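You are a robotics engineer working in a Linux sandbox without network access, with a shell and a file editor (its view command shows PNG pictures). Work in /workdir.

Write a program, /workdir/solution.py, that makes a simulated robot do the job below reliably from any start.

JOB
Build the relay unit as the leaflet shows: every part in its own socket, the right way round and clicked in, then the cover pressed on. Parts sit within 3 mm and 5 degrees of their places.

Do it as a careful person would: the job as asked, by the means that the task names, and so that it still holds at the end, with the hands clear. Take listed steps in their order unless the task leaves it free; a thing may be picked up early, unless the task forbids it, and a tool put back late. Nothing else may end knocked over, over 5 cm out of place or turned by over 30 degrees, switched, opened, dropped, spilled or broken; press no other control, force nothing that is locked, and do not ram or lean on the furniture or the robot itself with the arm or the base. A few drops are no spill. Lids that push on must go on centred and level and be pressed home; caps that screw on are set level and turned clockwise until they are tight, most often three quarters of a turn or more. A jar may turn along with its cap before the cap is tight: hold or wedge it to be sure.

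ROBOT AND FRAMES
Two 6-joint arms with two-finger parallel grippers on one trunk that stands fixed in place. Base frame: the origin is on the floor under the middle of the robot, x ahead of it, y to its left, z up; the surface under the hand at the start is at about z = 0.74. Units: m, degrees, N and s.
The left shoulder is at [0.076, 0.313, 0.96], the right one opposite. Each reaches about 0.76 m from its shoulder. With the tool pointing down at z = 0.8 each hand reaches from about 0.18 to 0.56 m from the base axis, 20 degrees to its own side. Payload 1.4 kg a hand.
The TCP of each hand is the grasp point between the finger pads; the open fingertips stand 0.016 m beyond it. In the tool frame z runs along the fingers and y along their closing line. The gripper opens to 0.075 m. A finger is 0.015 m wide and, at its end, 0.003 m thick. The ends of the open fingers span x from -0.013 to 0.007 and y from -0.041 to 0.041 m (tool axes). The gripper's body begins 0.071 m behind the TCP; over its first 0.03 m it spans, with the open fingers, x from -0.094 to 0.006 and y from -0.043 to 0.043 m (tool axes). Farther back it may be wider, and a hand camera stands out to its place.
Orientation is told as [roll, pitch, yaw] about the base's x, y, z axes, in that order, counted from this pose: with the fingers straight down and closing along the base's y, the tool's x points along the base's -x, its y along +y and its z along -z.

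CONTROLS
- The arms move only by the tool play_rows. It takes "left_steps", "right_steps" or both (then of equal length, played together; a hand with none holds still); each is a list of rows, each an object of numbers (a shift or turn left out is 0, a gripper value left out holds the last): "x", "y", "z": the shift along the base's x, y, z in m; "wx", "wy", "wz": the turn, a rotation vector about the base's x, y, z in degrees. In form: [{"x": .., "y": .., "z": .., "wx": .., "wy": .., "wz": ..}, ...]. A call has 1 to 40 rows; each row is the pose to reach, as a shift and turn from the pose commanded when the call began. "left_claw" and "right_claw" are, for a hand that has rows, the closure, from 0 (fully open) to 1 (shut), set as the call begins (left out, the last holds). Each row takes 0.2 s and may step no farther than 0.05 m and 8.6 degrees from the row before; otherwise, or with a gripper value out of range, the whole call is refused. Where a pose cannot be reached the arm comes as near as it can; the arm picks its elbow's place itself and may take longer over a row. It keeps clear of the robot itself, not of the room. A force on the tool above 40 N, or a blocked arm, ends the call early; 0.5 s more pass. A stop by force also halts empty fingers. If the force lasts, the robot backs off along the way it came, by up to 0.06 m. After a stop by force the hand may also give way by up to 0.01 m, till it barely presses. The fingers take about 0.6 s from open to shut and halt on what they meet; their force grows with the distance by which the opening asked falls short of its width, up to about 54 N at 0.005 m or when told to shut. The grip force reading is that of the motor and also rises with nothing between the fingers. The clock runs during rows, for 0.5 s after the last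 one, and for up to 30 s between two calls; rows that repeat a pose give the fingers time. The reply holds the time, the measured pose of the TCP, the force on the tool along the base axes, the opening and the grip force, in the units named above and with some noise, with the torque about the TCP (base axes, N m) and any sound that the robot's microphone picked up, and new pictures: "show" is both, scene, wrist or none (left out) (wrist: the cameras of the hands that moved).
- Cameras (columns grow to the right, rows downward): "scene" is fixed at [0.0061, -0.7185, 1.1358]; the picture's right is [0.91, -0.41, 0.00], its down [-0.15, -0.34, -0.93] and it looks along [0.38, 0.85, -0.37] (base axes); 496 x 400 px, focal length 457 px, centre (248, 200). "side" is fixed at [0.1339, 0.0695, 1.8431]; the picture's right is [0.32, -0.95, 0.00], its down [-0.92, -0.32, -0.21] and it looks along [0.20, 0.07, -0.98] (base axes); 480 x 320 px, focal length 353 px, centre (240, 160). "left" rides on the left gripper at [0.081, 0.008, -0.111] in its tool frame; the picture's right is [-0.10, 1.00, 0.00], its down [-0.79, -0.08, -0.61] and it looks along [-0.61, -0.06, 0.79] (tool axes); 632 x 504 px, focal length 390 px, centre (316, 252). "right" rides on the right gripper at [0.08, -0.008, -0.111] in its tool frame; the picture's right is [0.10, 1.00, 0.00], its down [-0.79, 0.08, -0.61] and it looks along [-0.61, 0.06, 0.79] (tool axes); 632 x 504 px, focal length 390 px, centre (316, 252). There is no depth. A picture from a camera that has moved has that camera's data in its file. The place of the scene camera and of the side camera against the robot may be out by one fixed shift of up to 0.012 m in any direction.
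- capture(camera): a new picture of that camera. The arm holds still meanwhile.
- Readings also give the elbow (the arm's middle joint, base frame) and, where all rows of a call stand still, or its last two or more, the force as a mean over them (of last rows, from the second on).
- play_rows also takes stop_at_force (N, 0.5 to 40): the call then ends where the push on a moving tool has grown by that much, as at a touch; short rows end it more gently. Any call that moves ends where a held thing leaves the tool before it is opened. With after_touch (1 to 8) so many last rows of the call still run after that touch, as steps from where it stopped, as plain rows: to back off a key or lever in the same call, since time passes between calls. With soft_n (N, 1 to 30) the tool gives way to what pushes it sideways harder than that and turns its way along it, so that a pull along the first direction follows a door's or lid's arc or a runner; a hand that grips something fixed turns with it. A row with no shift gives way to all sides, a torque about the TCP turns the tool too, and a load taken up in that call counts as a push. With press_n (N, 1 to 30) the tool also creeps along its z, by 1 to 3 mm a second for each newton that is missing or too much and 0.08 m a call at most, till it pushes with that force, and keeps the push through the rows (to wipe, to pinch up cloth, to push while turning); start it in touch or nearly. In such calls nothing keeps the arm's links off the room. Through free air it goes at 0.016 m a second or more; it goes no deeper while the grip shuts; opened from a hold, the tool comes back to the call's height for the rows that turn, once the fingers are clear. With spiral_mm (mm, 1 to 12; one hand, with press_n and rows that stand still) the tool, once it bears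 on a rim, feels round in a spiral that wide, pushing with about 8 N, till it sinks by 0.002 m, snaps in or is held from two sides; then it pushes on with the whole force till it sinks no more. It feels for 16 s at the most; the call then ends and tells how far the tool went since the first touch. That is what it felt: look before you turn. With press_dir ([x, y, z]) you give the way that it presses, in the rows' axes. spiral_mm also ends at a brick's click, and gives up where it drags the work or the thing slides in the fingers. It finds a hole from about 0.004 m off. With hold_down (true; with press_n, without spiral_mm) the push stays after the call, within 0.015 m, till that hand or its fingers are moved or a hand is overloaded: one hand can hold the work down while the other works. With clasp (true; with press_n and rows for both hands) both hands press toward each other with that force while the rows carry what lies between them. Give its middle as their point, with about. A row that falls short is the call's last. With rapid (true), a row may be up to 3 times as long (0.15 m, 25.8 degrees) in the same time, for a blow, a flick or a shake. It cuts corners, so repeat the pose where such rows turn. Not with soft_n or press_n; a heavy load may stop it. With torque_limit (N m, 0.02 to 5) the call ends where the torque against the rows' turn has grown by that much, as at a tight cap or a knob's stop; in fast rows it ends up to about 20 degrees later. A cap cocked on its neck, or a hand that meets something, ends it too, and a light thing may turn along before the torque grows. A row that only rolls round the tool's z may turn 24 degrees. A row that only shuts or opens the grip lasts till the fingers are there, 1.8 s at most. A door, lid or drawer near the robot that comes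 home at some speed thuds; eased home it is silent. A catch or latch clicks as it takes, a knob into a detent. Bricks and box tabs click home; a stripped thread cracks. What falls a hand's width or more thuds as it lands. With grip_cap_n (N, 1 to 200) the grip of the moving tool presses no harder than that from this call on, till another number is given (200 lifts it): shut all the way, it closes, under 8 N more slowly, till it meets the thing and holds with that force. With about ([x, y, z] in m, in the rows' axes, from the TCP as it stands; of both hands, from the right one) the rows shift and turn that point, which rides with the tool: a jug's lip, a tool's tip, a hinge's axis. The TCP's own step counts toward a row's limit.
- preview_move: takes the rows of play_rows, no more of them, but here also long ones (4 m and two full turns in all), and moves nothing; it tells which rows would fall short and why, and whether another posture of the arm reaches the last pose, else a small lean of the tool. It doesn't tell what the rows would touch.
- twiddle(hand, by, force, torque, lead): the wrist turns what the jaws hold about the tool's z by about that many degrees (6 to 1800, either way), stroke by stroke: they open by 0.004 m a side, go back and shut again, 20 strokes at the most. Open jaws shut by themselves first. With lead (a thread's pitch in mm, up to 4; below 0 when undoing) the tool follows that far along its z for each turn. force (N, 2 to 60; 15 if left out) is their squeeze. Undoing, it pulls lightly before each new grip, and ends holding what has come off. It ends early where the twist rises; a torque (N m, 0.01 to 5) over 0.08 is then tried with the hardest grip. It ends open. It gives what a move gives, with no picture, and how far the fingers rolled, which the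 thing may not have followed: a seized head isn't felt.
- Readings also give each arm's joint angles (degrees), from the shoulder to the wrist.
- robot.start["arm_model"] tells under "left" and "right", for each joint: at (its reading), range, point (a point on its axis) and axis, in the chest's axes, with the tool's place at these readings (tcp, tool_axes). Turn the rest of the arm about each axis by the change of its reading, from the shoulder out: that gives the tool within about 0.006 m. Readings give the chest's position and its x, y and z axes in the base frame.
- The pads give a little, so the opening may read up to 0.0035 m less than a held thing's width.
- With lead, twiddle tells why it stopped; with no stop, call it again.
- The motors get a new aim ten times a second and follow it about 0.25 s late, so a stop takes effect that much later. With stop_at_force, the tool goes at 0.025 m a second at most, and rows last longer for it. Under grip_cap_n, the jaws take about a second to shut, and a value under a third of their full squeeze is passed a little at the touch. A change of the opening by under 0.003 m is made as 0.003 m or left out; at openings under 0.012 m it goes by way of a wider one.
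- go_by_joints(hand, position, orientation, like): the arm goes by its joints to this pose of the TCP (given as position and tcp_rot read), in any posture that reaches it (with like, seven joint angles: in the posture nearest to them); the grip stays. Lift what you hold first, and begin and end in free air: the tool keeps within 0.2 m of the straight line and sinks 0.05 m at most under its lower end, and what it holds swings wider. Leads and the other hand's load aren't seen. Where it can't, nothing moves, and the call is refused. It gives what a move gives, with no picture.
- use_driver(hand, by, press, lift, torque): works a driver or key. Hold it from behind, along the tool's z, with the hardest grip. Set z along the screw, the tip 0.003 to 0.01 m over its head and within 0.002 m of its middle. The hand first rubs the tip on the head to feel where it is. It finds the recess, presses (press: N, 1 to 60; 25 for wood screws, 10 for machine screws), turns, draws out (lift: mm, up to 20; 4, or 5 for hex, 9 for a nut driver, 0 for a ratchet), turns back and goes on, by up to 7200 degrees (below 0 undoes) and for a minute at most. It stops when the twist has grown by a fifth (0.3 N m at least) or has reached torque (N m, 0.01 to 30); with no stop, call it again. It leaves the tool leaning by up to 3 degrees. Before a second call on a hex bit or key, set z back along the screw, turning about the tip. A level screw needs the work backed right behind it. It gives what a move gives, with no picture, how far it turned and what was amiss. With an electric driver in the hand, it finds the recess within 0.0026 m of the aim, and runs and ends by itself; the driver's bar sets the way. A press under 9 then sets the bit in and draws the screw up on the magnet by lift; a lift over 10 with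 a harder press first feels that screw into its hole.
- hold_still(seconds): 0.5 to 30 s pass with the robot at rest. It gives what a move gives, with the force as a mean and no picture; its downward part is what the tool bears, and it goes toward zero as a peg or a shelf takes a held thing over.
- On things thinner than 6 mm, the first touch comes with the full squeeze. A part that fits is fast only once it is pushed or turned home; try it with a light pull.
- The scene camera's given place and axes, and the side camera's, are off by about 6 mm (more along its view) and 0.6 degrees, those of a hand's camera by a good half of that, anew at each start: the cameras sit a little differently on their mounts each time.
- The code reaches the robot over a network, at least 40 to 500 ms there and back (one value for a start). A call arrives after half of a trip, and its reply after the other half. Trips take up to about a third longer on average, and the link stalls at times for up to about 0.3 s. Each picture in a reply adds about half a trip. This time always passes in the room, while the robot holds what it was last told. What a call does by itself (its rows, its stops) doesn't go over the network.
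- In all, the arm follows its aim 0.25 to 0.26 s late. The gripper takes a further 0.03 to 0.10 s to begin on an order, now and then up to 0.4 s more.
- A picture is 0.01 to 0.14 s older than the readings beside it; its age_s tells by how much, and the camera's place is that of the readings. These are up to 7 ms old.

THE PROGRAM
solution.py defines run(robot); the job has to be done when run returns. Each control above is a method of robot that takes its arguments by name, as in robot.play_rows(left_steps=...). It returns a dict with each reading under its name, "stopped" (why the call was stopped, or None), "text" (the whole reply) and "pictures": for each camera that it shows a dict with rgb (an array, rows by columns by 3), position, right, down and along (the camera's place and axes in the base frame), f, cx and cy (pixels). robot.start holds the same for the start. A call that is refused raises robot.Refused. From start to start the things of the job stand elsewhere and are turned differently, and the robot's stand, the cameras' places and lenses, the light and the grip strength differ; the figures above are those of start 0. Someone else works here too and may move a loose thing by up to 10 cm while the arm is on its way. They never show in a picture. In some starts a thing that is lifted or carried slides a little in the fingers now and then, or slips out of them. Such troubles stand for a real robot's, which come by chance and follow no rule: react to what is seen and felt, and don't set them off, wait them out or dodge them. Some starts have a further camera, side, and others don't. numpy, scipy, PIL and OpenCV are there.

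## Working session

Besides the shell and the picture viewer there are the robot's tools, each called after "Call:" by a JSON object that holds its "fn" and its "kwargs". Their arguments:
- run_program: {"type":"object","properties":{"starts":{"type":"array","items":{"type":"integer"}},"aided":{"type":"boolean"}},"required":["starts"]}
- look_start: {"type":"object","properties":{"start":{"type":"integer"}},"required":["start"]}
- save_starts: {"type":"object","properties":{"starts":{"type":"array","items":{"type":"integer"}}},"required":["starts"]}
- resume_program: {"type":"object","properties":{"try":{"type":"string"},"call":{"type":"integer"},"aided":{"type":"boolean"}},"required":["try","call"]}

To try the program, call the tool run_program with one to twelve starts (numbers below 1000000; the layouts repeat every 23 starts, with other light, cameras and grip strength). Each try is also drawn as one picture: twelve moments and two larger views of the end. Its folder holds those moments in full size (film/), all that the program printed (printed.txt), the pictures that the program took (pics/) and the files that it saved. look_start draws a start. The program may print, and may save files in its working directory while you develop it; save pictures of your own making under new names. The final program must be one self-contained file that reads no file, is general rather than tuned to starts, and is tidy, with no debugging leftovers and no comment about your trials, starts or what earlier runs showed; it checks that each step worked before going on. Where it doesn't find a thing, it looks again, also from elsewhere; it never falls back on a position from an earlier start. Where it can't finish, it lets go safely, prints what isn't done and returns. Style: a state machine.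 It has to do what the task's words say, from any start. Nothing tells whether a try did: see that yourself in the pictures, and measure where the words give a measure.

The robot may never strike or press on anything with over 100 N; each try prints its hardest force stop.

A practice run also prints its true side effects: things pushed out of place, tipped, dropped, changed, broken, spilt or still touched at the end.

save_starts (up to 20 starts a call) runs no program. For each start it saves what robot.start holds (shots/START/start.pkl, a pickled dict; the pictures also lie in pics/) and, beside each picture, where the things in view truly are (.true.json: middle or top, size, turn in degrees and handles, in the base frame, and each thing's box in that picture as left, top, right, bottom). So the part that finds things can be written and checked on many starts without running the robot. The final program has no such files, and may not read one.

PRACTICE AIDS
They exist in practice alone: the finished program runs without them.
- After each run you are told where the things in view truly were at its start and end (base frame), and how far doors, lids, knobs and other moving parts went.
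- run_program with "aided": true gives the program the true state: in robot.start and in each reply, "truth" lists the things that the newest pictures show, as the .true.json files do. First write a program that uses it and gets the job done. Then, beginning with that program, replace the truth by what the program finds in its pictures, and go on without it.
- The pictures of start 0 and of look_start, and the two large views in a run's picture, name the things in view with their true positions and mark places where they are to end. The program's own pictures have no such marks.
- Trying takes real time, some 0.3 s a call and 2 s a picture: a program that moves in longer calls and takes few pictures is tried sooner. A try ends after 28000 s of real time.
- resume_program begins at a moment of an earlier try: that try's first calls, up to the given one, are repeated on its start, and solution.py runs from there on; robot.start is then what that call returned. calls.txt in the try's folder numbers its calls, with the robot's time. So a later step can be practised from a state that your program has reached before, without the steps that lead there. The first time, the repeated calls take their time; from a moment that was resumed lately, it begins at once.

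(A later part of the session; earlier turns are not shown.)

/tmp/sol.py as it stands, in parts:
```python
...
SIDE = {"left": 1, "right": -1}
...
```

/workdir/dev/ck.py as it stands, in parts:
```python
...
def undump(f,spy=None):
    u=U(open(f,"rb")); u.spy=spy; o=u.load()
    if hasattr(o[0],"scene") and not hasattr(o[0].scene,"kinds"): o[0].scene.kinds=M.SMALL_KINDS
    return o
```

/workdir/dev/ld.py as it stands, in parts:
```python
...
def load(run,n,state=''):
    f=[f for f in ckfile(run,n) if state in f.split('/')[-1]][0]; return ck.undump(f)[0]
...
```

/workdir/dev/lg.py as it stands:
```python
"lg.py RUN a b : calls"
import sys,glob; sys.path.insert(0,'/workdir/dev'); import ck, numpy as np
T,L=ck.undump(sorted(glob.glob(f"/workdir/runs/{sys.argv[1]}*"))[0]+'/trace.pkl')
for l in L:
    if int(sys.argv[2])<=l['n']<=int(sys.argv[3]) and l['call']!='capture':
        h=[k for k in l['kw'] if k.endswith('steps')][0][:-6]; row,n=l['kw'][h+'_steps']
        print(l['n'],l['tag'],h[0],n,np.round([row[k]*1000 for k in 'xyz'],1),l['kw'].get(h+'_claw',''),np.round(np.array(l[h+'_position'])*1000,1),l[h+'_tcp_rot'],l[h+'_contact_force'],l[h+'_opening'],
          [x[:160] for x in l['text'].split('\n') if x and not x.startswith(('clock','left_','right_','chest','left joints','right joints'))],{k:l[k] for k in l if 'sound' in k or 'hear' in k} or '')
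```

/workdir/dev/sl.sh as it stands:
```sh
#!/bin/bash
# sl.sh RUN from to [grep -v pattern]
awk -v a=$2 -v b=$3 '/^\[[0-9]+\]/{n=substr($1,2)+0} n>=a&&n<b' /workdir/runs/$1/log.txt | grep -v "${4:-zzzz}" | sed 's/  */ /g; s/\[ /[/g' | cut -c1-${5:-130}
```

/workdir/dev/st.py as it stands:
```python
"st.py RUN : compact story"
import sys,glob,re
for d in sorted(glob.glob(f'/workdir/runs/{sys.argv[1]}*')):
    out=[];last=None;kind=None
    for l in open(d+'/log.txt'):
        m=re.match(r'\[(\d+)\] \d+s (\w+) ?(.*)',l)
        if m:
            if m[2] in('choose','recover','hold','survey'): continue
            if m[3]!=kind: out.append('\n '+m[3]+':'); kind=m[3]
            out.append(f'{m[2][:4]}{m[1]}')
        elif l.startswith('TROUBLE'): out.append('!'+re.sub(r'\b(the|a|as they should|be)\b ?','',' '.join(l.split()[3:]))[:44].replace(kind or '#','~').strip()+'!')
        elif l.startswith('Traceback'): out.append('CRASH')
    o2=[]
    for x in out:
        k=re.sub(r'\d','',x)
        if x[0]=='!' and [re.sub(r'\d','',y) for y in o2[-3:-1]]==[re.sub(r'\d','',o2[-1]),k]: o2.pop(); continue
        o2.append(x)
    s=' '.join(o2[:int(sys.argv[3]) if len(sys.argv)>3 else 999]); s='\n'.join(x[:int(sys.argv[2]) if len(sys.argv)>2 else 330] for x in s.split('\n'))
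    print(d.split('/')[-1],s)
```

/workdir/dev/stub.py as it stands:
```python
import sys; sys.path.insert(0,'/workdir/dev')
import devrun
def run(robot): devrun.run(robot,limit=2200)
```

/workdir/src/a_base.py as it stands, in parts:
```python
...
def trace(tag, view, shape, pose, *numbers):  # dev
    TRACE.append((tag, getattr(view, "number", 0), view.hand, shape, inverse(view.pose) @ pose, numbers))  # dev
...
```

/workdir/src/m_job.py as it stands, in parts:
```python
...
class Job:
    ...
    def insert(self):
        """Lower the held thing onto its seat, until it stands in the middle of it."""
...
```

View /workdir/runs/038_start116/film.png

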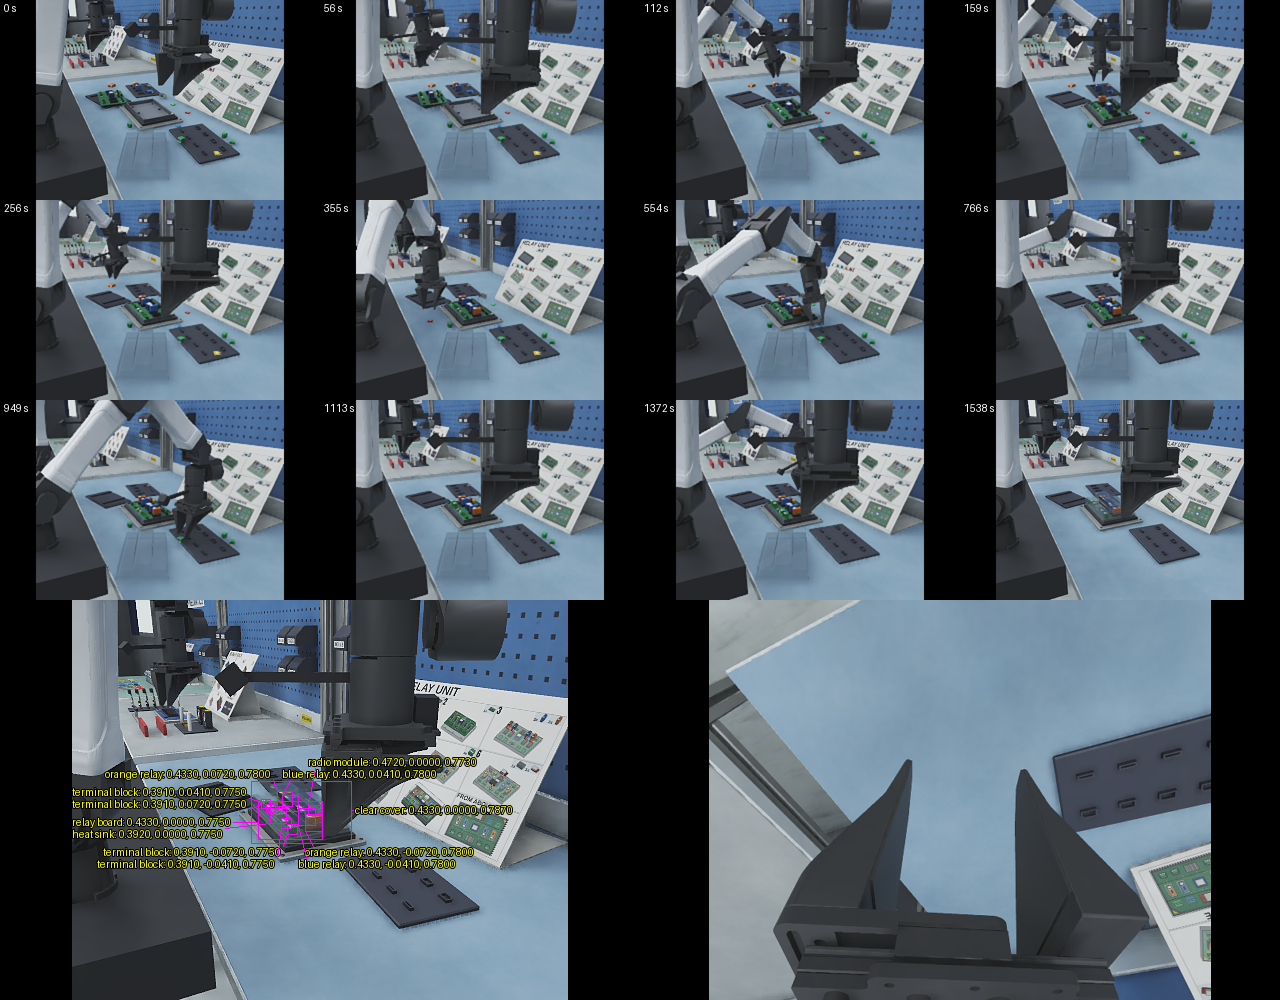

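```bash
cd /workdir; cp solution.py dev/built_v1.py; cp dev/stub.py solution.py; ls runs/038_start116; cat runs/038_start116/printed.txt
```

```text
calls.txt
film
film.png
pics
printed.txt
solution.py
pick: the fingers did not close on the blue fuse as they should
pick: the fingers did not close on the green fuse as they should
hand_over: the fingers did not close on the terminal block as they should
The relay unit is built.
```

```bash
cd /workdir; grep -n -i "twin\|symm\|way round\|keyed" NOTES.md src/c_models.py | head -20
```

```text
src/c_models.py:164:    def __init__(self, name, shape, solids, grips=(), colour=None, stands=(0,), depth=0.0, catch=0.0, symmetric=False):
src/c_models.py:167:        self.twins = [np.eye(4), spin(2, 180)][:1 + symmetric]
src/c_models.py:234:             depth=6.0, catch=2.6, symmetric=True)
```

Call:
{"fn": "run_program", "kwargs": {"starts": [9,5,6], "aided": true}}

```text
start 9: the program ran to its end; ended at 2194 s after 792 calls; force stops 8, the hardest at 40 N; side effects: none; picture: runs/039_start9/film.png
truly, at the start (base frame, m): relay board middle [0.36, 0.32, 0.766], turned 175.0 degrees; orange relay middle [0.756, 0.422, 0.746], turned 103.0 degrees; red fuse middle [0.747, -0.31, 0.742], turned 60.0 degrees; terminal block middle [0.357, -0.067, 0.747], turned 33.0 degrees; blue relay middle [0.612, 0.296, 0.754], turned 166.0 degrees; yellow fuse middle [0.396, -0.13, 0.742], turned 127.0 degrees; terminal block middle [0.545, -0.253, 0.755], turned 90.0 degrees; blue relay middle [0.639, 0.219, 0.754], turned -158.0 degrees; blue fuse middle [0.702, -0.244, 0.742], turned 72.0 degrees; terminal block middle [0.673, -0.348, 0.747], turned 169.0 degrees; orange relay middle [0.516, 0.323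, 0.751], turned 161.0 degrees; green fuse middle [0.534, -0.173, 0.75], turned -134.0 degrees; terminal block middle [0.521, -0.095, 0.748], turned 170.0 degrees; radio module middle [0.687, 0.337, 0.748], turned -170.0 degrees; heat sink middle [0.362, 0.15, 0.75], turned 163.0 degrees; clear cover middle [0.383, -0.301, 0.763], turned -79.0 degrees
truly, at the end (base frame, m): relay board middle [0.533, 0.051, 0.775], turned -90.0 degrees; orange relay middle [0.534, -0.018, 0.781], turned -90.0 degrees; red fuse middle [0.764, -0.314, 0.742], turned 53.0 degrees; terminal block middle [0.357, -0.067, 0.747], turned 33.0 degrees; blue relay middle [0.533, 0.092, 0.78], turned -90.0 degrees; yellow fuse middle [0.396, -0.13, 0.742], turned 127.0 degrees; terminal block middle [0.545, -0.253, 0.755], turned 90.0 degrees; blue relay middle [0.533, 0.01, 0.78], turned -90.0 degrees; blue fuse middle [0.702, -0.244, 0.742], turned 72.0 degrees; terminal block middle [0.673, -0.348, 0.747], turned 169.0 degrees; orange relay middle [0.533, 0.123, 0.78], turned -90.0 degrees; green fuse middle [0.534, -0.173, 0.75], turned -134.0 degrees; terminal block middle [0.521, -0.095, 0.748], turned 170.0 degrees; radio module middle [0.687, 0.337, 0.748], turned -170.0 degrees; heat sink middle [0.362, 0.15, 0.75], turned 163.0 degrees; clear cover middle [0.383, -0.301, 0.763], turned -79.0 degrees
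calls 792 troubles 25 left 11 867s

start 5: the program ran to its end; ended at 2152 s after 959 calls; force stops 0; side effects: none; picture: runs/039_start5/film.png
truly, at the start (base frame, m): relay board middle [0.335, 0.208, 0.769], turned -74.0 degrees; orange relay middle [0.484, 0.343, 0.752], turned 85.0 degrees; red fuse middle [0.351, -0.159, 0.742], turned 127.0 degrees; terminal block middle [0.601, -0.092, 0.747], turned -107.0 degrees; blue relay middle [0.461, 0.207, 0.752], turned 175.0 degrees; yellow fuse middle [0.306, -0.144, 0.742], turned -47.0 degrees; terminal block middle [0.638, -0.063, 0.747], turned -30.0 degrees; blue relay middle [0.538, 0.109, 0.751], turned -88.0 degrees; blue fuse middle [0.538, -0.348, 0.75], turned 85.0 degrees; terminal block middle [0.713, -0.294, 0.747], turned 102.0 degrees; orange relay middle [0.51, 0.252, 0.763], turned -94.0 degrees; green fuse middle [0.611, -0.488, 0.742], turned -154.0 degrees; terminal block middle [0.426, -0.194, 0.747], turned -21.0 degrees; radio module middle [0.581, 0.135, 0.756], turned -100.0 degrees; heat sink middle [0.664, 0.252, 0.75], turned -99.0 degrees; clear cover middle [0.359, -0.432, 0.763], turned 0.0 degrees
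truly, at the end (base frame, m): relay board middle [0.482, -0.051, 0.775], turned -90.0 degrees; orange relay middle [0.482, -0.123, 0.78], turned -90.0 degrees; red fuse middle [0.521, 0.021, 0.775], turned 90.0 degrees; terminal block middle [0.44, 0.021, 0.775], turned -90.0 degrees; blue relay middle [0.482, -0.01, 0.78], turned -90.0 degrees; yellow fuse middle [0.521, -0.01, 0.775], turned 90.0 degrees; terminal block middle [0.44, -0.01, 0.775], turned -89.0 degrees; blue relay middle [0.482, -0.092, 0.78], turned -90.0 degrees; blue fuse middle [0.521, -0.092, 0.775], turned 90.0 degrees; terminal block middle [0.44, -0.123, 0.775], turned -91.0 degrees; orange relay middle [0.482, 0.021, 0.781], turned -90.0 degrees; green fuse middle [0.521, -0.123, 0.775], turned -90.0 degrees; terminal block middle [0.44, -0.092, 0.775], turned -90.0 degrees; radio module middle [0.521, -0.051, 0.773], turned -91.0 degrees; heat sink middle [0.441, -0.051, 0.775], turned -91.0 degrees; clear cover middle [0.482, -0.05, 0.787], turned 90.0 degrees
hand_over: the fingers did not close on the terminal block as they should
calls 959 troubles 4 left 0 976s

start 6: the program ran to its end; ended at 1734 s after 1072 calls; force stops 0; side effects: none; picture: runs/039_start6/film.png
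truly, at the start (base frame, m): relay board middle [0.333, 0.174, 0.769], turned 113.0 degrees; orange relay middle [0.478, 0.283, 0.753], turned -180.0 degrees; red fuse middle [0.561, -0.26, 0.75], turned -166.0 degrees; terminal block middle [0.422, -0.229, 0.747], turned -91.0 degrees; blue relay middle [0.479, 0.187, 0.753], turned -180.0 degrees; yellow fuse middle [0.464, -0.408, 0.742], turned -122.0 degrees; terminal block middle [0.565, -0.483, 0.747], turned 79.0 degrees; blue relay middle [0.563, 0.146, 0.754], turned -93.0 degrees; blue fuse middle [0.572, -0.363, 0.75], turned 77.0 degrees; terminal block middle [0.33, -0.181, 0.747], turned 64.0 degrees; orange relay middle [0.64, 0.223, 0.746], turned 65.0 degrees; green fuse middle [0.623, -0.433, 0.742], turned 159.0 degrees; terminal block middle [0.545, -0.409, 0.755], turned -134.0 degrees; radio module middle [0.628, 0.261, 0.749], turned -180.0 degrees; heat sink middle [0.588, 0.082, 0.75], turned -48.0 degrees; clear cover middle [0.363, -0.363, 0.763], turned -94.0 degrees
truly, at the end (base frame, m): relay board middle [0.483, -0.05, 0.775], turned -90.0 degrees; orange relay middle [0.483, 0.022, 0.78], turned -90.0 degrees; red fuse middle [0.522, 0.022, 0.775], turned 90.0 degrees; terminal block middle [0.441, 0.022, 0.775], turned -90.0 degrees; blue relay middle [0.483, -0.009, 0.78], turned -90.0 degrees; yellow fuse middle [0.522, -0.009, 0.775], turned 90.0 degrees; terminal block middle [0.441, -0.091, 0.775], turned -89.0 degrees; blue relay middle [0.483, -0.091, 0.78], turned -91.0 degrees; blue fuse middle [0.522, -0.091, 0.775], turned 90.0 degrees; terminal block middle [0.441, -0.122, 0.775], turned -90.0 degrees; orange relay middle [0.483, -0.122, 0.78], turned -90.0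 degrees; green fuse middle [0.522, -0.122, 0.775], turned -90.0 degrees; terminal block middle [0.441, -0.009, 0.775], turned -90.0 degrees; radio module middle [0.522, -0.05, 0.773], turned -90.0 degrees; heat sink middle [0.442, -0.05, 0.775], turned -90.0 degrees; clear cover middle [0.483, -0.05, 0.787], turned -90.0 degrees
calls 1072 troubles 0 left 0 901s
```

```bash
cd /workdir; sed -n 158,245p src/c_models.py; python dev/st.py 039_start9 200
```

```text
    """A sort of thing: what it looks like and the room it takes.

    grips are the (axis, box) pairs across which it can be held, stands the numbers in RESTING of the ways in which it
    can be set down. depth is how high over its seat it stands on the rim, catch how high when it has found the way in.
    """

    def __init__(self, name, shape, solids, grips=(), colour=None, stands=(0,), depth=0.0, catch=0.0, symmetric=False):
        self.name, self.shape, self.solids, self.grips, self.colour = name, shape, solids, grips, colour
        self.stands, self.depth, self.catch = stands, depth, catch
        self.twins = [np.eye(4), spin(2, 180)][:1 + symmetric]
        self.radius = np.linalg.norm(shape.high - shape.low) / 2
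        self.small = self.radius < 30
        self.skin = np.concatenate([solid.skin(6 if self.small else 14) for solid in solids])

    def joined(self, other, place):
        """The kind of this thing with another one fitted to it."""
        shape = Shape().add(self.shape).add(other.shape, place).done()
        return Kind("unit", shape, self.solids + [solid.at(place) for solid in other.solids])


def tray_kind(name, width, pockets=(), ribs=()):
    solids = [box(width, 130.4, 0, 8)] + [box(10, 110, 8, 16, x) for x in ribs]
    solids += [box(*np.ptp(bore, axis=0) + 4, 8, 11.5, *(bore.min(0) + bore.max(0)) / 2) for bore in pockets]
    return Kind(name, tray_shape(width, pockets, ribs), solids)


def relay_kind(colour):
    whole, body = box(13.1, 29.3, 0, 32), box(13.1, 29.3, 7.35, 30.65)
    grips = [(0, body), (1, body), (2, box(12.4, 24, 0, 32, 0, -2))]
    return Kind(colour + " relay", relay_shape(colour), [whole], grips, colour, (0, 2, 3, 4, 5), 6.9, 7.0)


def fuse_kind(colour):
    body = box(18.8, 4.8, 6.55, 18.9)
    grips = [(0, body), (1, body), (2, box(14.5, 3.4, 0, 18.9))]
    return Kind(colour + " fuse", fuse_shape(colour), [body, box(14.5, 0.8, 0, 6.55)], grips, colour, (2, 4), 6.4, 1.4, True)


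def block_kind():
    body, plug = box(15.7, 13.7, 6.3, 18.7), box(15, 8, 0, 6.3, 0, 1)
    grips = [(0, body), (1, body), (2, box(15, 8, 0, 18.7, 0, 1))]
    return Kind("terminal block", block_shape(), [body, plug], grips, "green", range(6), 5.9, 0.3)


def sink_kind():
    body = box(32, 20, 4, 20)
    return Kind("heat sink", sink_shape(), [body, box(27.2, 4.2, 0, 4)], [(0, body), (1, body)], "fin", range(1, 6), 4.1, 0.0, True)


def radio_kind():
    can, sheet, pins = box(25, 20, 6.9, 15, -3.9), box(36, 22, 5, 6.9), box(27.8, 17.9, 0, 5)
    grips = [(0, can), (1, can), (0, sheet), (1, sheet), (1, box(15.85, 17.9, 0, 5, -4))]
    return Kind("radio module", radio_shape(), [can, sheet, pins], grips, "red", (0, 1), 8.0, 2.0)


def board_kind():
    handle = box(27.9, 23.9, 0, 23.9)
    solids = [box(184, 114, -1.9, 0), handle, box(33, 12, 0, 5.3, 0, -41), box(33, 23, 0, 6.2, 0, 39)]
    for x in COLUMNS:
        solids += [box(17.4, 33.2, 0, 8.1, x), box(19.5, 6.4, 0, 7.1, x, 39), box(20.1, 13, 0, 7.1, x, -41)]
    return Kind("board", board_shape(), solids, [(0, handle), (1, handle)], depth=9.0)


PALM = palm_shape()
NEST = Kind("nest", nest_shape(), [box(239.8, 169.9, 0, 10), box(208.8, 138.7, 10, 19)]
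            + fence((192, 122.1), (184.5, 114.5), 19, 30))
TRAY_COLUMNS = (-72, -24, 24, 72)
LEFT_TRAY = tray_kind("left tray", 210.4, [rect(14.2, 30, x, -28, 3.9) for x in TRAY_COLUMNS] + [
    rect(29.4, 5.4, -45, 29), rect(17.4, 5.4, -49, 43), disc(2.4, 33.5, 36), disc(2.4, 56.5, 36)])
RIGHT_TRAY = tray_kind("right tray", 210.4, [rect(15.5, 2.4, x, -31) for x in TRAY_COLUMNS]
                       + [rect(16.1, 9, x, 30, 2.8) for x in TRAY_COLUMNS])
REST = tray_kind("rest", 200.4, ribs=(-62, 62))
RELAYS = {colour: relay_kind(colour) for colour in ("orange", "blue")}
FUSES = {colour: fuse_kind(colour) for colour in FUSE_COLOURS}
BLOCK, SINK, RADIO, BOARD = block_kind(), sink_kind(), radio_kind(), board_kind()
COVER = Kind("cover", cover_shape(), [box(198, 128, 0, 28), box(191, 45.6, 28, 46)], [(1, box(100, 45.6, 30, 46))],
             depth=6.0, catch=2.6, symmetric=True)
SMALL_KINDS = [*RELAYS.values(), *FUSES.values(), BLOCK, SINK, RADIO]


def leaflet_kind():
    foot, top = rect(424, 200, 0, 100), rect(424, 47, 0, 176.5)
    shape = Shape()
    shape.loft([(foot, 0), (top, 272)], "paper")
    return Kind("leaflet", shape.done(), [taper(grow(foot, 9), 0, grow(top, 9), 280)])


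LEAFLET = leaflet_kind()
039_start9 
 board: insp31 pick33 inse44 push64 rele67 
 orange relay: insp71 pick74 set_85 insp91 pick96 hand107 inse123 push131 rele134 
 blue relay: insp137 pick141 set_152 insp158 pick163 hand172 inse191 push199 rele202 insp205 pick209 set_224 insp230 pick235 hand245 inse267 push275 rele278 
 orange relay: insp281 pick285 drag285 insp295 pick297 set_306 insp312 pick314 hand326 inse345 push359 rele363 
 red fuse: insp366 pick373 drag373 !~ is not where it was! insp378 pick385 drag385 insp395 sear397 insp399 pick405 drag405 !~ is not where it was! insp411 pick420 drag420 !~ is not where it was! insp4
```

```bash
cd /workdir; python dev/st.py 039_start9 2000 | tail -1; dev/sl.sh 039_start9 363 470 "" 200
```

```text
 red fuse: insp366 pick373 drag373 !~ is not where it was! insp378 pick385 drag385 insp395 sear397 insp399 pick405 drag405 !~ is not where it was! insp411 pick420 drag420 !~ is not where it was! insp425 pick431 drag431 insp442 insp444 pick451 drag451 !right arm was stopped: stopped in row 39 (ri! insp458 pick466 drag466 !~ is not where it was! insp472 pick478 drag478 !~ is not where it was! insp484 pick493 drag493 !~ is not where it was! insp499 pick505 drag505 !right arm was stopped: stopped in row 3 (rig! insp513 pick520 drag520 !right arm was stopped: out of reach! insp527 pick535 drag535 !right arm was stopped: stopped in row 25 (ri! insp543 pick549 drag549 !~ is not where it was! insp555 pick562 drag562 !right arm was stopped: out of reach! insp567 pick574 drag574 insp584 pick590 drag590 !~ is not where it was! insp596 pick605 drag605 insp616 insp618 pick626 drag626 !~ is not where it was! insp631 pick639 drag639 !~ is not where it was! insp644 pick653 drag653 !~ is not where it was! insp658 pick666 drag666 insp676 insp678 pick686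 drag686 !~ is not where it was! insp691 pick700 drag700 !~ is not where it was! insp705 pick713 drag713 !right arm was stopped: out of reach! !right arm was stopped: stopped in row 15 (ri! insp720 pick727 drag727 !~ is not where it was! insp733 pick742 drag742 !~ is not where it was! insp747 pick757 drag757 !~ is not where it was! insp762 pick768 drag768 !~ is not where it was! insp774 pick782 drag782 !right arm was stopped: stopped in row 15 (ri! fini789
[363] 322s release orange relay
[366] 324s choose red fuse
[366] 324s inspect red fuse
 first 49.08 0.87 [-0. 1. 0.] [774.2 -278.2 742.4]
 review 81.76 0.74 [-0. 1. 0.]
 review 250.10 0.87 [0. 1. 0.]
[373] 337s pick red fuse
[373] 337s drag red fuse
 drag right tilt 44.00 [-110. 0. 0.] [0. 0. 3.7] [-3. 87.3 27.6 27.4 -5.1 94.1]
 thing red fuse 0.38 [-2.7 1.4 3.4 -0.3 2.6 0.2]
TROUBLE 376 drag the red fuse is not where it was
[376] 340s recover red fuse
[378] 341s choose red fuse
[378] 341s inspect red fuse
 first 69.83 0.87 [0. 1. -0.] [773.9 -278.5 742.2]
 review 131.47 0.75 [-0. 1. 0.]
 review 288.27 0.86 [-0. 1. -0.]
[385] 354s pick red fuse
[385] 354s drag red fuse
 drag right tilt 52.00 [-55. -95.3 0. ] [8.4 14.5 2.9] [0. 85.4 34.7 15.5 15.3 -83.6]
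 thing red fuse 0.86 [3.6 -1.1 4.8 0.8 0.8 0.2]
 dragged [-4.4 1.5 2.9] [-62.5 -85.1 -3.2]
[395] 361s choose red fuse
[395] 361s inspect red fuse
[397] 363s choose red fuse
[397] 363s search red fuse
[399] 367s choose red fuse
[399] 367s inspect red fuse
 first 70.34 0.86 [0. 1. -0.] [777.4 -281.7 742.2]
 review 101.18 0.72 [-0. 1. 0.]
 review 251.44 0.87 [0. 1. 0.]
[405] 377s pick red fuse
[405] 377s drag red fuse
 drag right tilt 52.00 [-55. -95.3 0. ] [8.2 14.2 2.9] [-1.3 89.3 26.8 18.2 -7.2 74.4]
 thing red fuse 0.42 [-0.1 2.1 4.3 1.4 0.3 -0.1]
TROUBLE 409 drag the red fuse is not where it was
[409] 381s recover red fuse
[411] 382s choose red fuse
[411] 382s inspect red fuse
 first 78.24 0.89 [0. 1. -0.] [777.9 -278.8 742.3]
 review 107.57 0.72 [-0. 1. 0.]
 review 240.48 0.87 [-0. 1. 0.]
[420] 397s pick red fuse
[420] 397s drag red fuse
 drag right tilt 54.00 [-55. -95.3 0. ] [8.2 14.2 3.6] [2. 89.3 27. 15.9 6.1 -65.7]
 thing red fuse 0.36 [2.7 0.5 0.1 1.5 1.4 -1.3]
TROUBLE 423 drag the red fuse is not where it was
[423] 400s recover red fuse
[425] 401s choose red fuse
[425] 401s inspect red fuse
 first 59.04 0.87 [-0. 1. 0.] [777.8 -279.2 742.4]
 review 83.35 0.73 [-0. 1. 0.]
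 review 231.02 0.87 [0. 1. 0.]
[431] 412s pick red fuse
[431] 412s drag red fuse
 drag right tilt 50.00 [-20. -34.6 0. ] [8.2 14.2 1.6] [2.5 87.2 32.8 16.2 5.4 -95.8]
 thing red fuse 0.88 [4. -0.8 5. 0.5 0.5 0. ]
 dragged [2. 0.1 -0.9] [-31.3 -26.8 -2. ]
[442] 421s choose red fuse
[442] 421s inspect red fuse
[444] 423s choose red fuse
[444] 423s inspect red fuse
 first 42.93 0.86 [-0. 1. 0.] [785.1 -280.5 742.4]
 review 129.48 0.80 [-0. 1. 0.]
 review 228.69 0.86 [-0. 1. 0.]
[451] 432s pick red fuse
[451] 432s drag red fuse
 drag right tilt 52.00 [-55. -95.3 0. ] [6.1 10.5 1.6] [0.6 89.8 28.7 17.5 -16.6 102.2]
 thing red fuse 0.84 [5.1 -1.3 4.7 -0.4 1.8 0.6]
TROUBLE 456 drag the right arm was stopped: stopped in row 39 (right hand): the force on the tool passed its limit at 40 N (the readings are from after the stop); the commanded pose is now the measure
[456] 438s recover red fuse
[458] 440s choose red fuse
[458] 440s inspect red fuse
 first 67.76 0.86 [0. 1. 0.] [785.2 -281.6 742.3]
 review 106.24 0.75 [-0. 1. 0.]
 review 231.16 0.87 [-0. 1. -0.]
[466] 455s pick red fuse
[466] 455s drag red fuse
 drag right tilt 50.00 [-55. -95.3 0. ] [6.1 10.5 1.6] [0.5 91.1 24.4 22.5 -16. 102.7]
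 thing red fuse 0.29 [-1.6 0.2 -0.7 0.6 3.6 0.9]
TROUBLE 470 drag the red fuse is not where it was
```

```bash
cd /workdir; cat dev/tr.py | head -40; python dev/lg.py 039_start9 372 378; python dev/tr.py 039_start9 376 389 409 423 435 470 full=1
```

```text
"tr.py RUN n1 n2 ... [tag=..] [z=..] : overlays of traced fits at call numbers"
import sys,glob,json; sys.path.insert(0,'/workdir/dev'); import ck
from k_rig import *
from PIL import Image
def rundir(r): return sorted(glob.glob(f'/workdir/runs/{r}*'))[0]
def picture(run,n,hand):
    d=rundir(run); T,L=ck.undump(d+'/trace.pkl'); caps=[l['n'] for l in L if l['call']=='capture']
    fs=sorted((f for f in glob.glob(d+'/pics/*.png') if not f.split('/')[-1].startswith('000')),key=lambda f:int(f.split('/')[-1].split('_')[0]))
    f=fs[len(fs)-len(caps)+caps.index(n)]; j=json.load(open(f[:-4]+'.json')); return np.array(Image.open(f).convert('RGB')),j
def draw(rgb,j,items,size=400,margin=25,full=False):
    v=View(dict(rgb=rgb,f=j['f'],cx=j['cx'],cy=j['cy']),np.eye(4))
    w=(0,0,*v.size) if full or not items else v.window(items[0][0],items[0][1],margin) or (0,0,*v.size)
    k=max(1,min(6,round(size/max(w[2]-w[0],w[3]-w[1])+.4))); im=cv2.resize(rgb[w[1]:w[3],w[0]:w[2]],None,fx=k,fy=k,interpolation=cv2.INTER_CUBIC)
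    for (sh,loc),c in zip(items,[(255,0,255),(255,255,0),(0,255,255)]*3):
        f=v.draw([(sh,loc)],w,k); g=np.r_[sh.group,-1][f]; e=(g!=np.roll(g,1,0))|(g!=np.roll(g,1,1)); im[e]=(im[e]*.45+np.array(c)*.55)
    s=size/max(im.shape[:2]); im=cv2.resize(im,None,fx=s,fy=s,interpolation=cv2.INTER_AREA); out=np.zeros((size,size,3),np.uint8); out[:im.shape[0],:im.shape[1]]=im; return out
def save(ims,cols):
    ims=ims+[ims[0]*0]*(-len(ims)%cols); Image.fromarray(np.vstack([np.hstack(ims[i:i+cols]) for i in range(0,len(ims),cols)])).save('/workdir/view/a.png')
if __name__=='__main__':
    o=dict(a.split('=') for a in sys.argv[2:] if '=' in a); ns=[int(a) for a in sys.argv[2:] if '=' not in a]; run=sys.argv[1]
    T,L=ck.undump(rundir(run)+'/trace.pkl'); ims=[]; caps=[l['n'] for l in L if l['call']=='capture']
    for n in ns:
        n=max(c for c in caps if c<=n); it=[t for t in T if t[1]==n and o.get('tag','') in t[0]]; rgb,j=picture(run,n,None)
        items=[(t[3],t[4]) for t in it]
        im=draw(rgb,j,items if 'raw' not in o else [],int(o.get('z',400)),int(o.get('m',25)),'full' in o); cv2.putText(im,f'{n} '+' '.join(f'{t[0]} {t[5][-1]:.2f}' for t in it),(3,14),0,.45,(255,0,0),1); ims.append(im)
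    save(ims,int(o.get('c',min(3,len(ims)))))
372 inspect r 28 [-1.6 -7.2 -2.4]  [ 701.  -324.   797.4] [-33.7, -12.4, 93.4] [1.0, 1.1, 0.9] 0.0371 ['stops so far: 1'] 
374 drag r 1 [0. 0. 0.] 1.0 [ 699.9 -323.6  795. ] [-33.8, -12.4, 93.6] [-0.5, 0.1, 0.1] 0.0 ['stops so far: 1'] 
375 drag r 36 [ 45.9  15.7 -34. ]  [ 743.7 -305.9  754.7] [38.1, -1.7, -99.0] [3.1, -0.7, -0.5] 0.0 ['stops so far: 1'] 
377 recover r 9 [-1.1  0.5 -3.2]  [ 744.3 -305.6  756.5] [38.9, -1.6, -99.0] [-9.4, 1.1, 0.8] 0.0 ['stops so far: 1'] 
378 recover r 17 [ 1.   0.4 36.9]  [ 744.1 -305.   786.9] [38.6, -1.7, -99.2] [2.0, -0.2, -1.1] 0.0 ['stops so far: 1'] 
```

View /workdir/view/a.png

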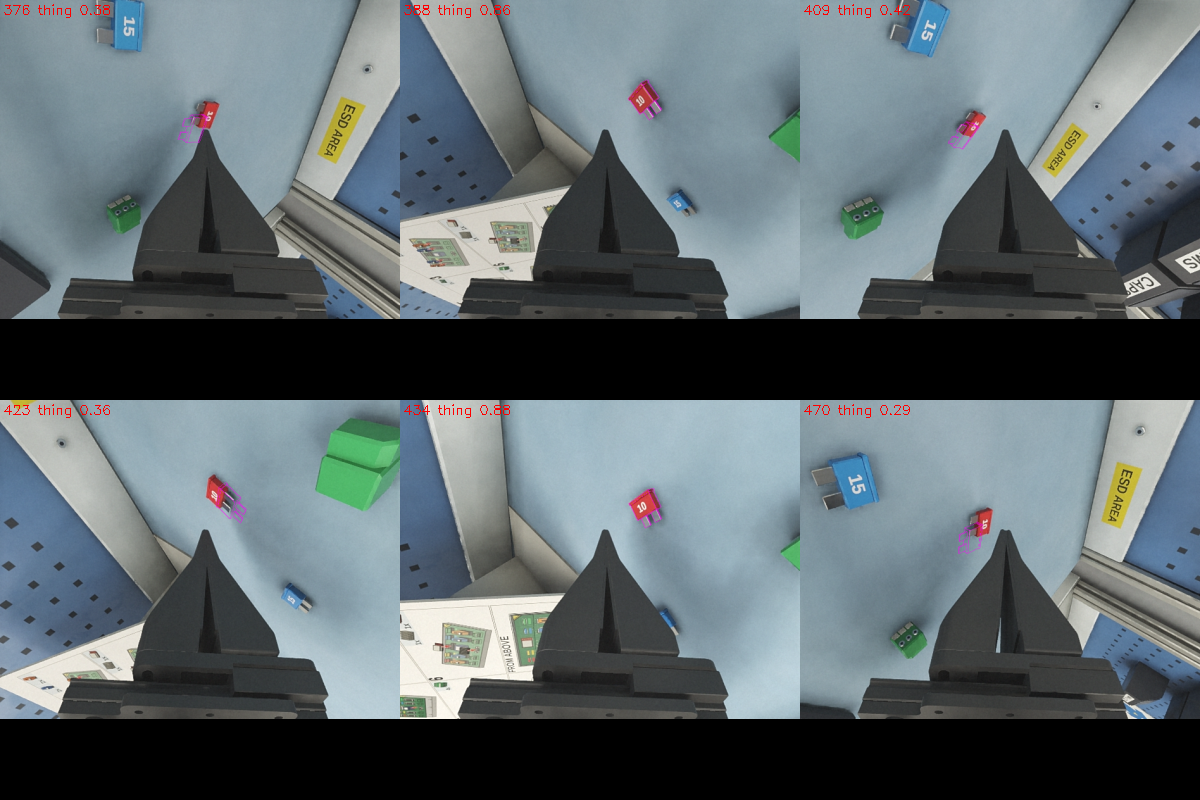

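```bash
cd /workdir; cat src/e_arm.py; cat dev/ld.py; cat dev/tt.py | head -30
```

```text
from d_fit import *

# ----------------------------------------------------------------------------- the arms

LOW_LIMIT = np.array([-148.0, -88.0, 2.0, -88.0, -88.0, -118.0])
HIGH_LIMIT = np.array([148.0, 118.0, 175.0, 88.0, 88.0, 118.0])
JOINT_AXES = ((2, 1), (1, 1), (1, 1), (1, 1), (0, -1), (2, 1))
JOINT_PLACES = ((60, 300, 960), (20, 0, 0), (0, 0, 264), (-60, 0, 245), (0, 0, 74), (0, 0, 0))
TOOL_PLACE = np.array([44.0, 0.0, 166.3])
LINK_MASSES = ((1, (0, 0, 132), 1.2), (2, (-50, 0, 125), 1.0), (3, (0, 0, 60), 0.45), (4, (0, 0, 10), 0.4),
               (5, (0, 0, 70), 0.7))
JOINT_STIFFNESS = np.array([80.0, 80.0, 80.0, 10.0, 10.0, 10.0])
STEP_UNITS = np.r_[np.ones(3), np.full(3, math.pi / 180)]


def shoulder(hand):
    return np.array(JOINT_PLACES[0], float) * (1, SIDE[hand], 1)


def spins(axis, degrees):
    """spin for an array of angles."""
    c, s = np.cos(np.radians(degrees)), np.sin(np.radians(degrees))
    i, j = (axis + 1) % 3, (axis + 2) % 3
    poses = np.tile(np.eye(4), np.shape(degrees) + (1, 1))
    poses[..., i, i], poses[..., i, j], poses[..., j, i], poses[..., j, j] = c, -s, s, c
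    return poses


def links(hand, joints):
    """Poses of the six links and of the tool, for one set of joint angles or an array of them."""
    poses, pose = [], np.eye(4)
    for number, ((axis, sign), place) in enumerate(zip(JOINT_AXES, JOINT_PLACES)):
        pose = pose @ shift(*(place if number else shoulder(hand))) @ spins(axis, sign * joints[..., number])
        poses.append(pose)
    return poses + [pose @ shift(*TOOL_PLACE)]


def joints_for(hand, poses):
    """Joint angles for tool poses; the elbow's angle is 0 where they are out of reach."""
    rot = poses[..., :3, :3]
    wrist = poses[..., :3, 3] - rot @ TOOL_PLACE - shoulder(hand)
    pan = np.degrees(np.arctan2(wrist[..., 1], wrist[..., 0]))
    local = spins(2, -pan)[..., :3, :3] @ rot
    sway = np.degrees(np.arcsin(np.clip(local[..., 1, 2], -1, 1)))
    pitch = (np.degrees(np.arctan2(local[..., 0, 2], local[..., 2, 2])) + 45) % 360 - 45
    rest = (spins(0, sway) @ spins(1, -pitch))[..., :3, :3] @ local
    roll = np.degrees(np.arctan2(rest[..., 1, 0], rest[..., 0, 0]))
    out = np.hypot(wrist[..., 0], wrist[..., 1]) - 20 - 74 * np.sin(np.radians(pitch))
    up = wrist[..., 2] - 74 * np.cos(np.radians(pitch))
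    upper, fore = 264.0, math.hypot(60, 245)
    cosine = (out ** 2 + up ** 2 - upper ** 2 - fore ** 2) / (2 * upper * fore)
    bend = np.arccos(np.clip(cosine, -1, 1))
    lift = np.degrees(np.arctan2(out, up) - np.arctan2(fore * np.sin(bend), upper + fore * np.cos(bend)))
    elbow = np.degrees(bend + math.atan2(60, 245))
    return np.stack([pan, lift, np.where(cosine < 1, elbow, 0), pitch - lift - elbow, sway, roll], -1)


def jacobian(chain):
    """Step of the tool for one degree of each joint."""
    axes = np.array([sign * link[:3, axis] for link, (axis, sign) in zip(chain, JOINT_AXES)])
    levers = chain[-1][:3, 3] - np.array([link[:3, 3] for link in chain[:6]])
    rot = chain[-1][:3, :3]
    return np.c_[np.cross(axes, levers) @ rot, axes @ rot].T * (math.pi / 180)


def gravity_torques(chain):
    """Torque of the links' weight about each joint, in N m."""
    axes = np.array([sign * link[:3, axis] for link, (axis, sign) in zip(chain, JOINT_AXES)])
    points = np.array([link[:3, 3] for link in chain[:6]])
    torques = np.zeros(6)
    for number, place, mass in LINK_MASSES:
        levers = carry(chain[number], place) - points[:number + 1]
        torques[:number + 1] += (levers[:, 0] * axes[:number + 1, 1] - levers[:, 1] * axes[:number + 1, 0]) * mass * 0.00981
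    return torques


class Calibration:
    """How the tools' true poses differ from their readings, learnt from sightings of things that stand still.

    Each arm has an offset and a give under gravity in every joint, and small errors at its foot and at its tool.
    """

    SPREAD = np.r_[1.5, 1.0, 1.0, 2.5, 2.0, 3.0, 0.01, 0.1, 0.3, 0.5, 0.6, 0.1,
                   2.0, 2.0, 1.5, 0.4, 0.5, 0.2, 1.0, 0.5, 1.5, 0.3, 0.3, 0.3]
    USUAL_GIVE = np.array([0.0, 0.03, 0.1, 0.45, 0.5, 0.0])
    USUAL_LEAN = np.array([0.0, 0.0, 0.0, 0.0, -0.8, 0.0])
    ON_TABLE = np.array([30.0, 30.0, 1.0, 0.1, 0.1, 10.0])
    NOISE = np.linalg.inv(stiffness(0.5, 0.12))

    def __init__(self):
        self.errors = {hand: np.zeros(24) for hand in SIDE}
        self.marks, self.guesses, self.sightings = {}, {}, []

    def joint_errors(self, hand, torques):
        return self.errors[hand][:6] + (self.USUAL_GIVE + self.errors[hand][6:12]) * torques

    def foot_error(self, hand):
        foot = shift(*shoulder(hand))
        return nudge(foot, (self.USUAL_LEAN + self.errors[hand][12:18]) * STEP_UNITS) @ inverse(foot)

    def true_pose(self, hand, joints):
        tool = links(hand, joints + self.joint_errors(hand, gravity_torques(links(hand, joints))))[-1]
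        return nudge(self.foot_error(hand) @ tool, self.errors[hand][18:] * STEP_UNITS)

    def reading_for(self, hand, pose):
        """The reading at which the tool truly has this pose."""
        plain = inverse(self.foot_error(hand)) @ nudge(pose, -self.errors[hand][18:] * STEP_UNITS)
        joints = joints_for(hand, plain)
        if joints[2] == 0:
            return plain
        return links(hand, joints - self.joint_errors(hand, gravity_torques(links(hand, joints))))[-1]

    def slopes(self, hand, joints):
        """Step of the true tool by each of the arm's errors."""
        chain = links(hand, joints)
        moves = jacobian(chain)
        foot = step_map(shift(*-shoulder(hand)) @ chain[-1]) * STEP_UNITS
        return np.c_[moves, moves * gravity_torques(chain), foot, np.diag(STEP_UNITS)]

    def add_mark(self, name, pose):
        """Name a thing that stands level on the table."""
        self.marks[name] = self.guesses[name] = shift(pose[0, 3], pose[1, 3], TABLE) @ spin(2, heading(pose))

    def sight(self, name, view, fit):
        """Note where a view showed a mark."""
        weight = np.linalg.inv(4 * np.linalg.inv(fit.info + stiffness(50, 30)) + self.NOISE)
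        self.sightings.append((name, view.hand, view.joints, inverse(view.tool) @ fit.pose, weight,
                               self.slopes(view.hand, view.joints)))

    def has_seen(self, name, view):
        return any(name == sighting[0] and view.joints is sighting[2] for sighting in self.sightings)

    def solve(self, rounds=3):
        hands, names = list(SIDE), list(self.marks)
        spread = np.concatenate([self.SPREAD] * 2 + [self.ON_TABLE * STEP_UNITS] * len(names))
        for number in range(rounds):
            now = np.concatenate([self.errors[hand] for hand in hands]
                                 + [step_to(self.guesses[name], self.marks[name]) for name in names])
            normal, push = np.diag(1 / spread ** 2), -now / spread ** 2
            for name, hand, joints, seen, weight, slopes in self.sightings:
                miss = step_to(self.marks[name], self.true_pose(hand, joints) @ seen)
                rows, first, mark = np.zeros((6, len(now))), 24 * hands.index(hand), 48 + 6 * names.index(name)
                rows[:, first:first + 24], rows[:, mark:mark + 6] = step_map(seen) @ slopes, -np.eye(6)
                weight = weight / (1 + (miss @ weight @ miss) / 30 * (number > 0))
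                normal += rows.T @ weight @ rows
                push -= rows.T @ weight @ miss
            change = np.linalg.solve(normal, push)
            for i, hand in enumerate(hands):
                self.errors[hand] = self.errors[hand] + change[24 * i:24 * i + 24]
            for i, name in enumerate(names):
                self.marks[name] = nudge(self.marks[name], change[48 + 6 * i:54 + 6 * i])
"load a checkpoint offline"
import sys,glob,time; sys.path.insert(0,'/workdir/dev'); import ck
from m_job import *
np.set_printoptions(precision=1,suppress=True,linewidth=170)
def ckfile(run,n):
    d=sorted(glob.glob(f'/workdir/runs/{run}*'))[0]; return glob.glob(f'{d}/ck/{n}_*.pkl')
def load(run,n,state=''):
    f=[f for f in ckfile(run,n) if state in f.split('/')[-1]][0]; return ck.undump(f)[0]
def why(job,arm,goal):
    rig=job.rig; other=rig.other(arm); solids=rig.solids(arm)+[STRAY_THINGS]; start=arm.tool
    print('start',start[:3,3],arm.joints(start),'goal',goal[:3,3],arm.joints(goal),'other',other.tool[:3,3])
    for c in arm.courses(start,goal)[:5]:
        p=c(np.linspace(0,1,13)); j=arm.joints(p)
        print(' room',arm.room(p,arm.opening,solids,30),'load',arm.load_room(p,solids,30).min(),'oth',arm.room_to(other,p).min(),'lim',((j>LOW_LIMIT-2)&(j<HIGH_LIMIT+2)).all(0)*1)
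"tt.py RUN a b name : truth of things along calls"
import sys,glob; sys.path.insert(0,'/workdir/dev'); import ck, numpy as np
T,L=ck.undump(sorted(glob.glob(f"/workdir/runs/{sys.argv[1]}*"))[0]+'/trace.pkl')
seen={}; n=0
for l in L:
    if int(sys.argv[2])<=l['n']<=int(sys.argv[3]) and l.get('truth'):
        for t in l['truth']:
            if any(s in t['name'] for s in sys.argv[4:]):
                d={k:v for k,v in t.items() if k in('centre','yaw','tilt')}
                key=np.r_[np.array(d['centre'])*1000,d.get('yaw',0),d.get('tilt',0)]
                old=seen.setdefault(t['name'],[]); many=sum(u['name']==t['name'] for u in l['truth'])>1 or 'block' in t['name'] or 'relay' in t['name']
                if all(np.abs(key-k).max()>1.5 for k in (old if many else old[-1:])) and n<70: print(l['n'],l['tag'],t['name'],*d.values()); old.append(key); n+=1
```

```bash
cd /workdir; cat > dev/gauge.py <<'EOF'
"gauge.py RUN : survey estimates against the truth at the start"
import sys; sys.path.insert(0,'/workdir/dev')
from ld import *
import re
run=sys.argv[1]; d=sorted(glob.glob(f'/workdir/runs/{run}*'))[0]
n=min(int(f.split('/')[-1].split('_')[0]) for f in glob.glob(d+'/ck/*_choose.pkl'))
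job=load(run,n,'choose'); T,L=ck.undump(d+'/trace.pkl')
seen={}
for l in L:
    if l['n']<=n and l.get('truth'):
        for t in l['truth']: seen[(t['name'],*np.round(np.array(t['centre'])*100))]=np.array(t['centre'])*1000
for h in SIDE: e=job.scene.calibration.errors[h]; print(h,e[:6],np.round(e[6:12],2).tolist(),e[12:18],e[18:])
P=np.array(list(seen.values())); names=[k[0] for k in seen]
for t in job.scene.things:
    c=[(np.linalg.norm(p-t.middle),p) for k,p in seen.items() if t.kind.name.split()[-1] in k[0] and (t.kind.colour in k[0] if 'fuse' in k[0] or ('relay' in k[0] and t.kind.small) else True)]
    if c: dd,p=min(c,key=lambda x:x[0]); print(f'{t.kind.name:15s}',p,t.middle-p)
EOF
python dev/gauge.py 039_start9; python dev/tt.py 039_start9 363 800 "red fuse"
```

```text
left [ 2.   0.1  0.   0.1  1.3 -0.6] [0.0, 0.01, 0.02, 0.03, 0.01, 0.0] [ 0.5 -0.8 -0.   0.1  0.   0. ] [ 0.1  0.1 -0.1  0.1 -0.1 -0. ]
right [ 2.4 -0.2 -0.3 -5.1 -0.4  1.3] [0.0, 0.01, -0.14, 0.05, 0.0, 0.0] [-0.7  0.7 -0.3  0.2  0.4  0. ] [-0.  -0.2  0.2 -0.2 -0.1  0.1]
board           [360. 320. 766.] [-5.  12.9  1. ]
cover           [ 383. -301.  763.] [21.4 15.8 18.9]
terminal block  [ 545. -253.  755.] [21.9 23.3 -0.1]
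terminal block  [521. -95. 748.] [13.3 22.3 -0.1]
green fuse      [ 534. -173.  750.] [17.6 22.   0.4]
terminal block  [357. -67. 747.] [12.9 13.5 -0.2]
blue relay      [612. 296. 754.] [-2.  24.7  0.1]
orange relay    [516. 323. 751.] [-4.1 20.3 -0.3]
yellow fuse     [ 396. -130.  742.] [14.3 15.9  0.4]
heat sink       [362. 150. 750.] [ 2.7 12.4 -1.8]
terminal block  [ 673. -348.  747.] [26.3 28.9 -0.2]
blue fuse       [ 702. -244.  742.] [22.  30.5  0.4]
red fuse        [ 747. -310.  742.] [25.8 32.6  0.4]
blue relay      [639. 219. 754.] [ 1.4 26.2  0. ]
radio module    [687. 337. 748.] [-4.1 28.3 -0.3]
orange relay    [756. 422. 746.] [-7.3 31.2  0.6]
363 push red fuse [0.747, -0.31, 0.742] 60.0 90
391 drag red fuse [0.749, -0.31, 0.743] 60.0 90
392 drag red fuse [0.751, -0.311, 0.742] 58.0 90
439 drag red fuse [0.757, -0.313, 0.742] 63.0 90
511 drag red fuse [0.76, -0.314, 0.742] 57.0 90
541 drag red fuse [0.764, -0.314, 0.742] 53.0 90
```

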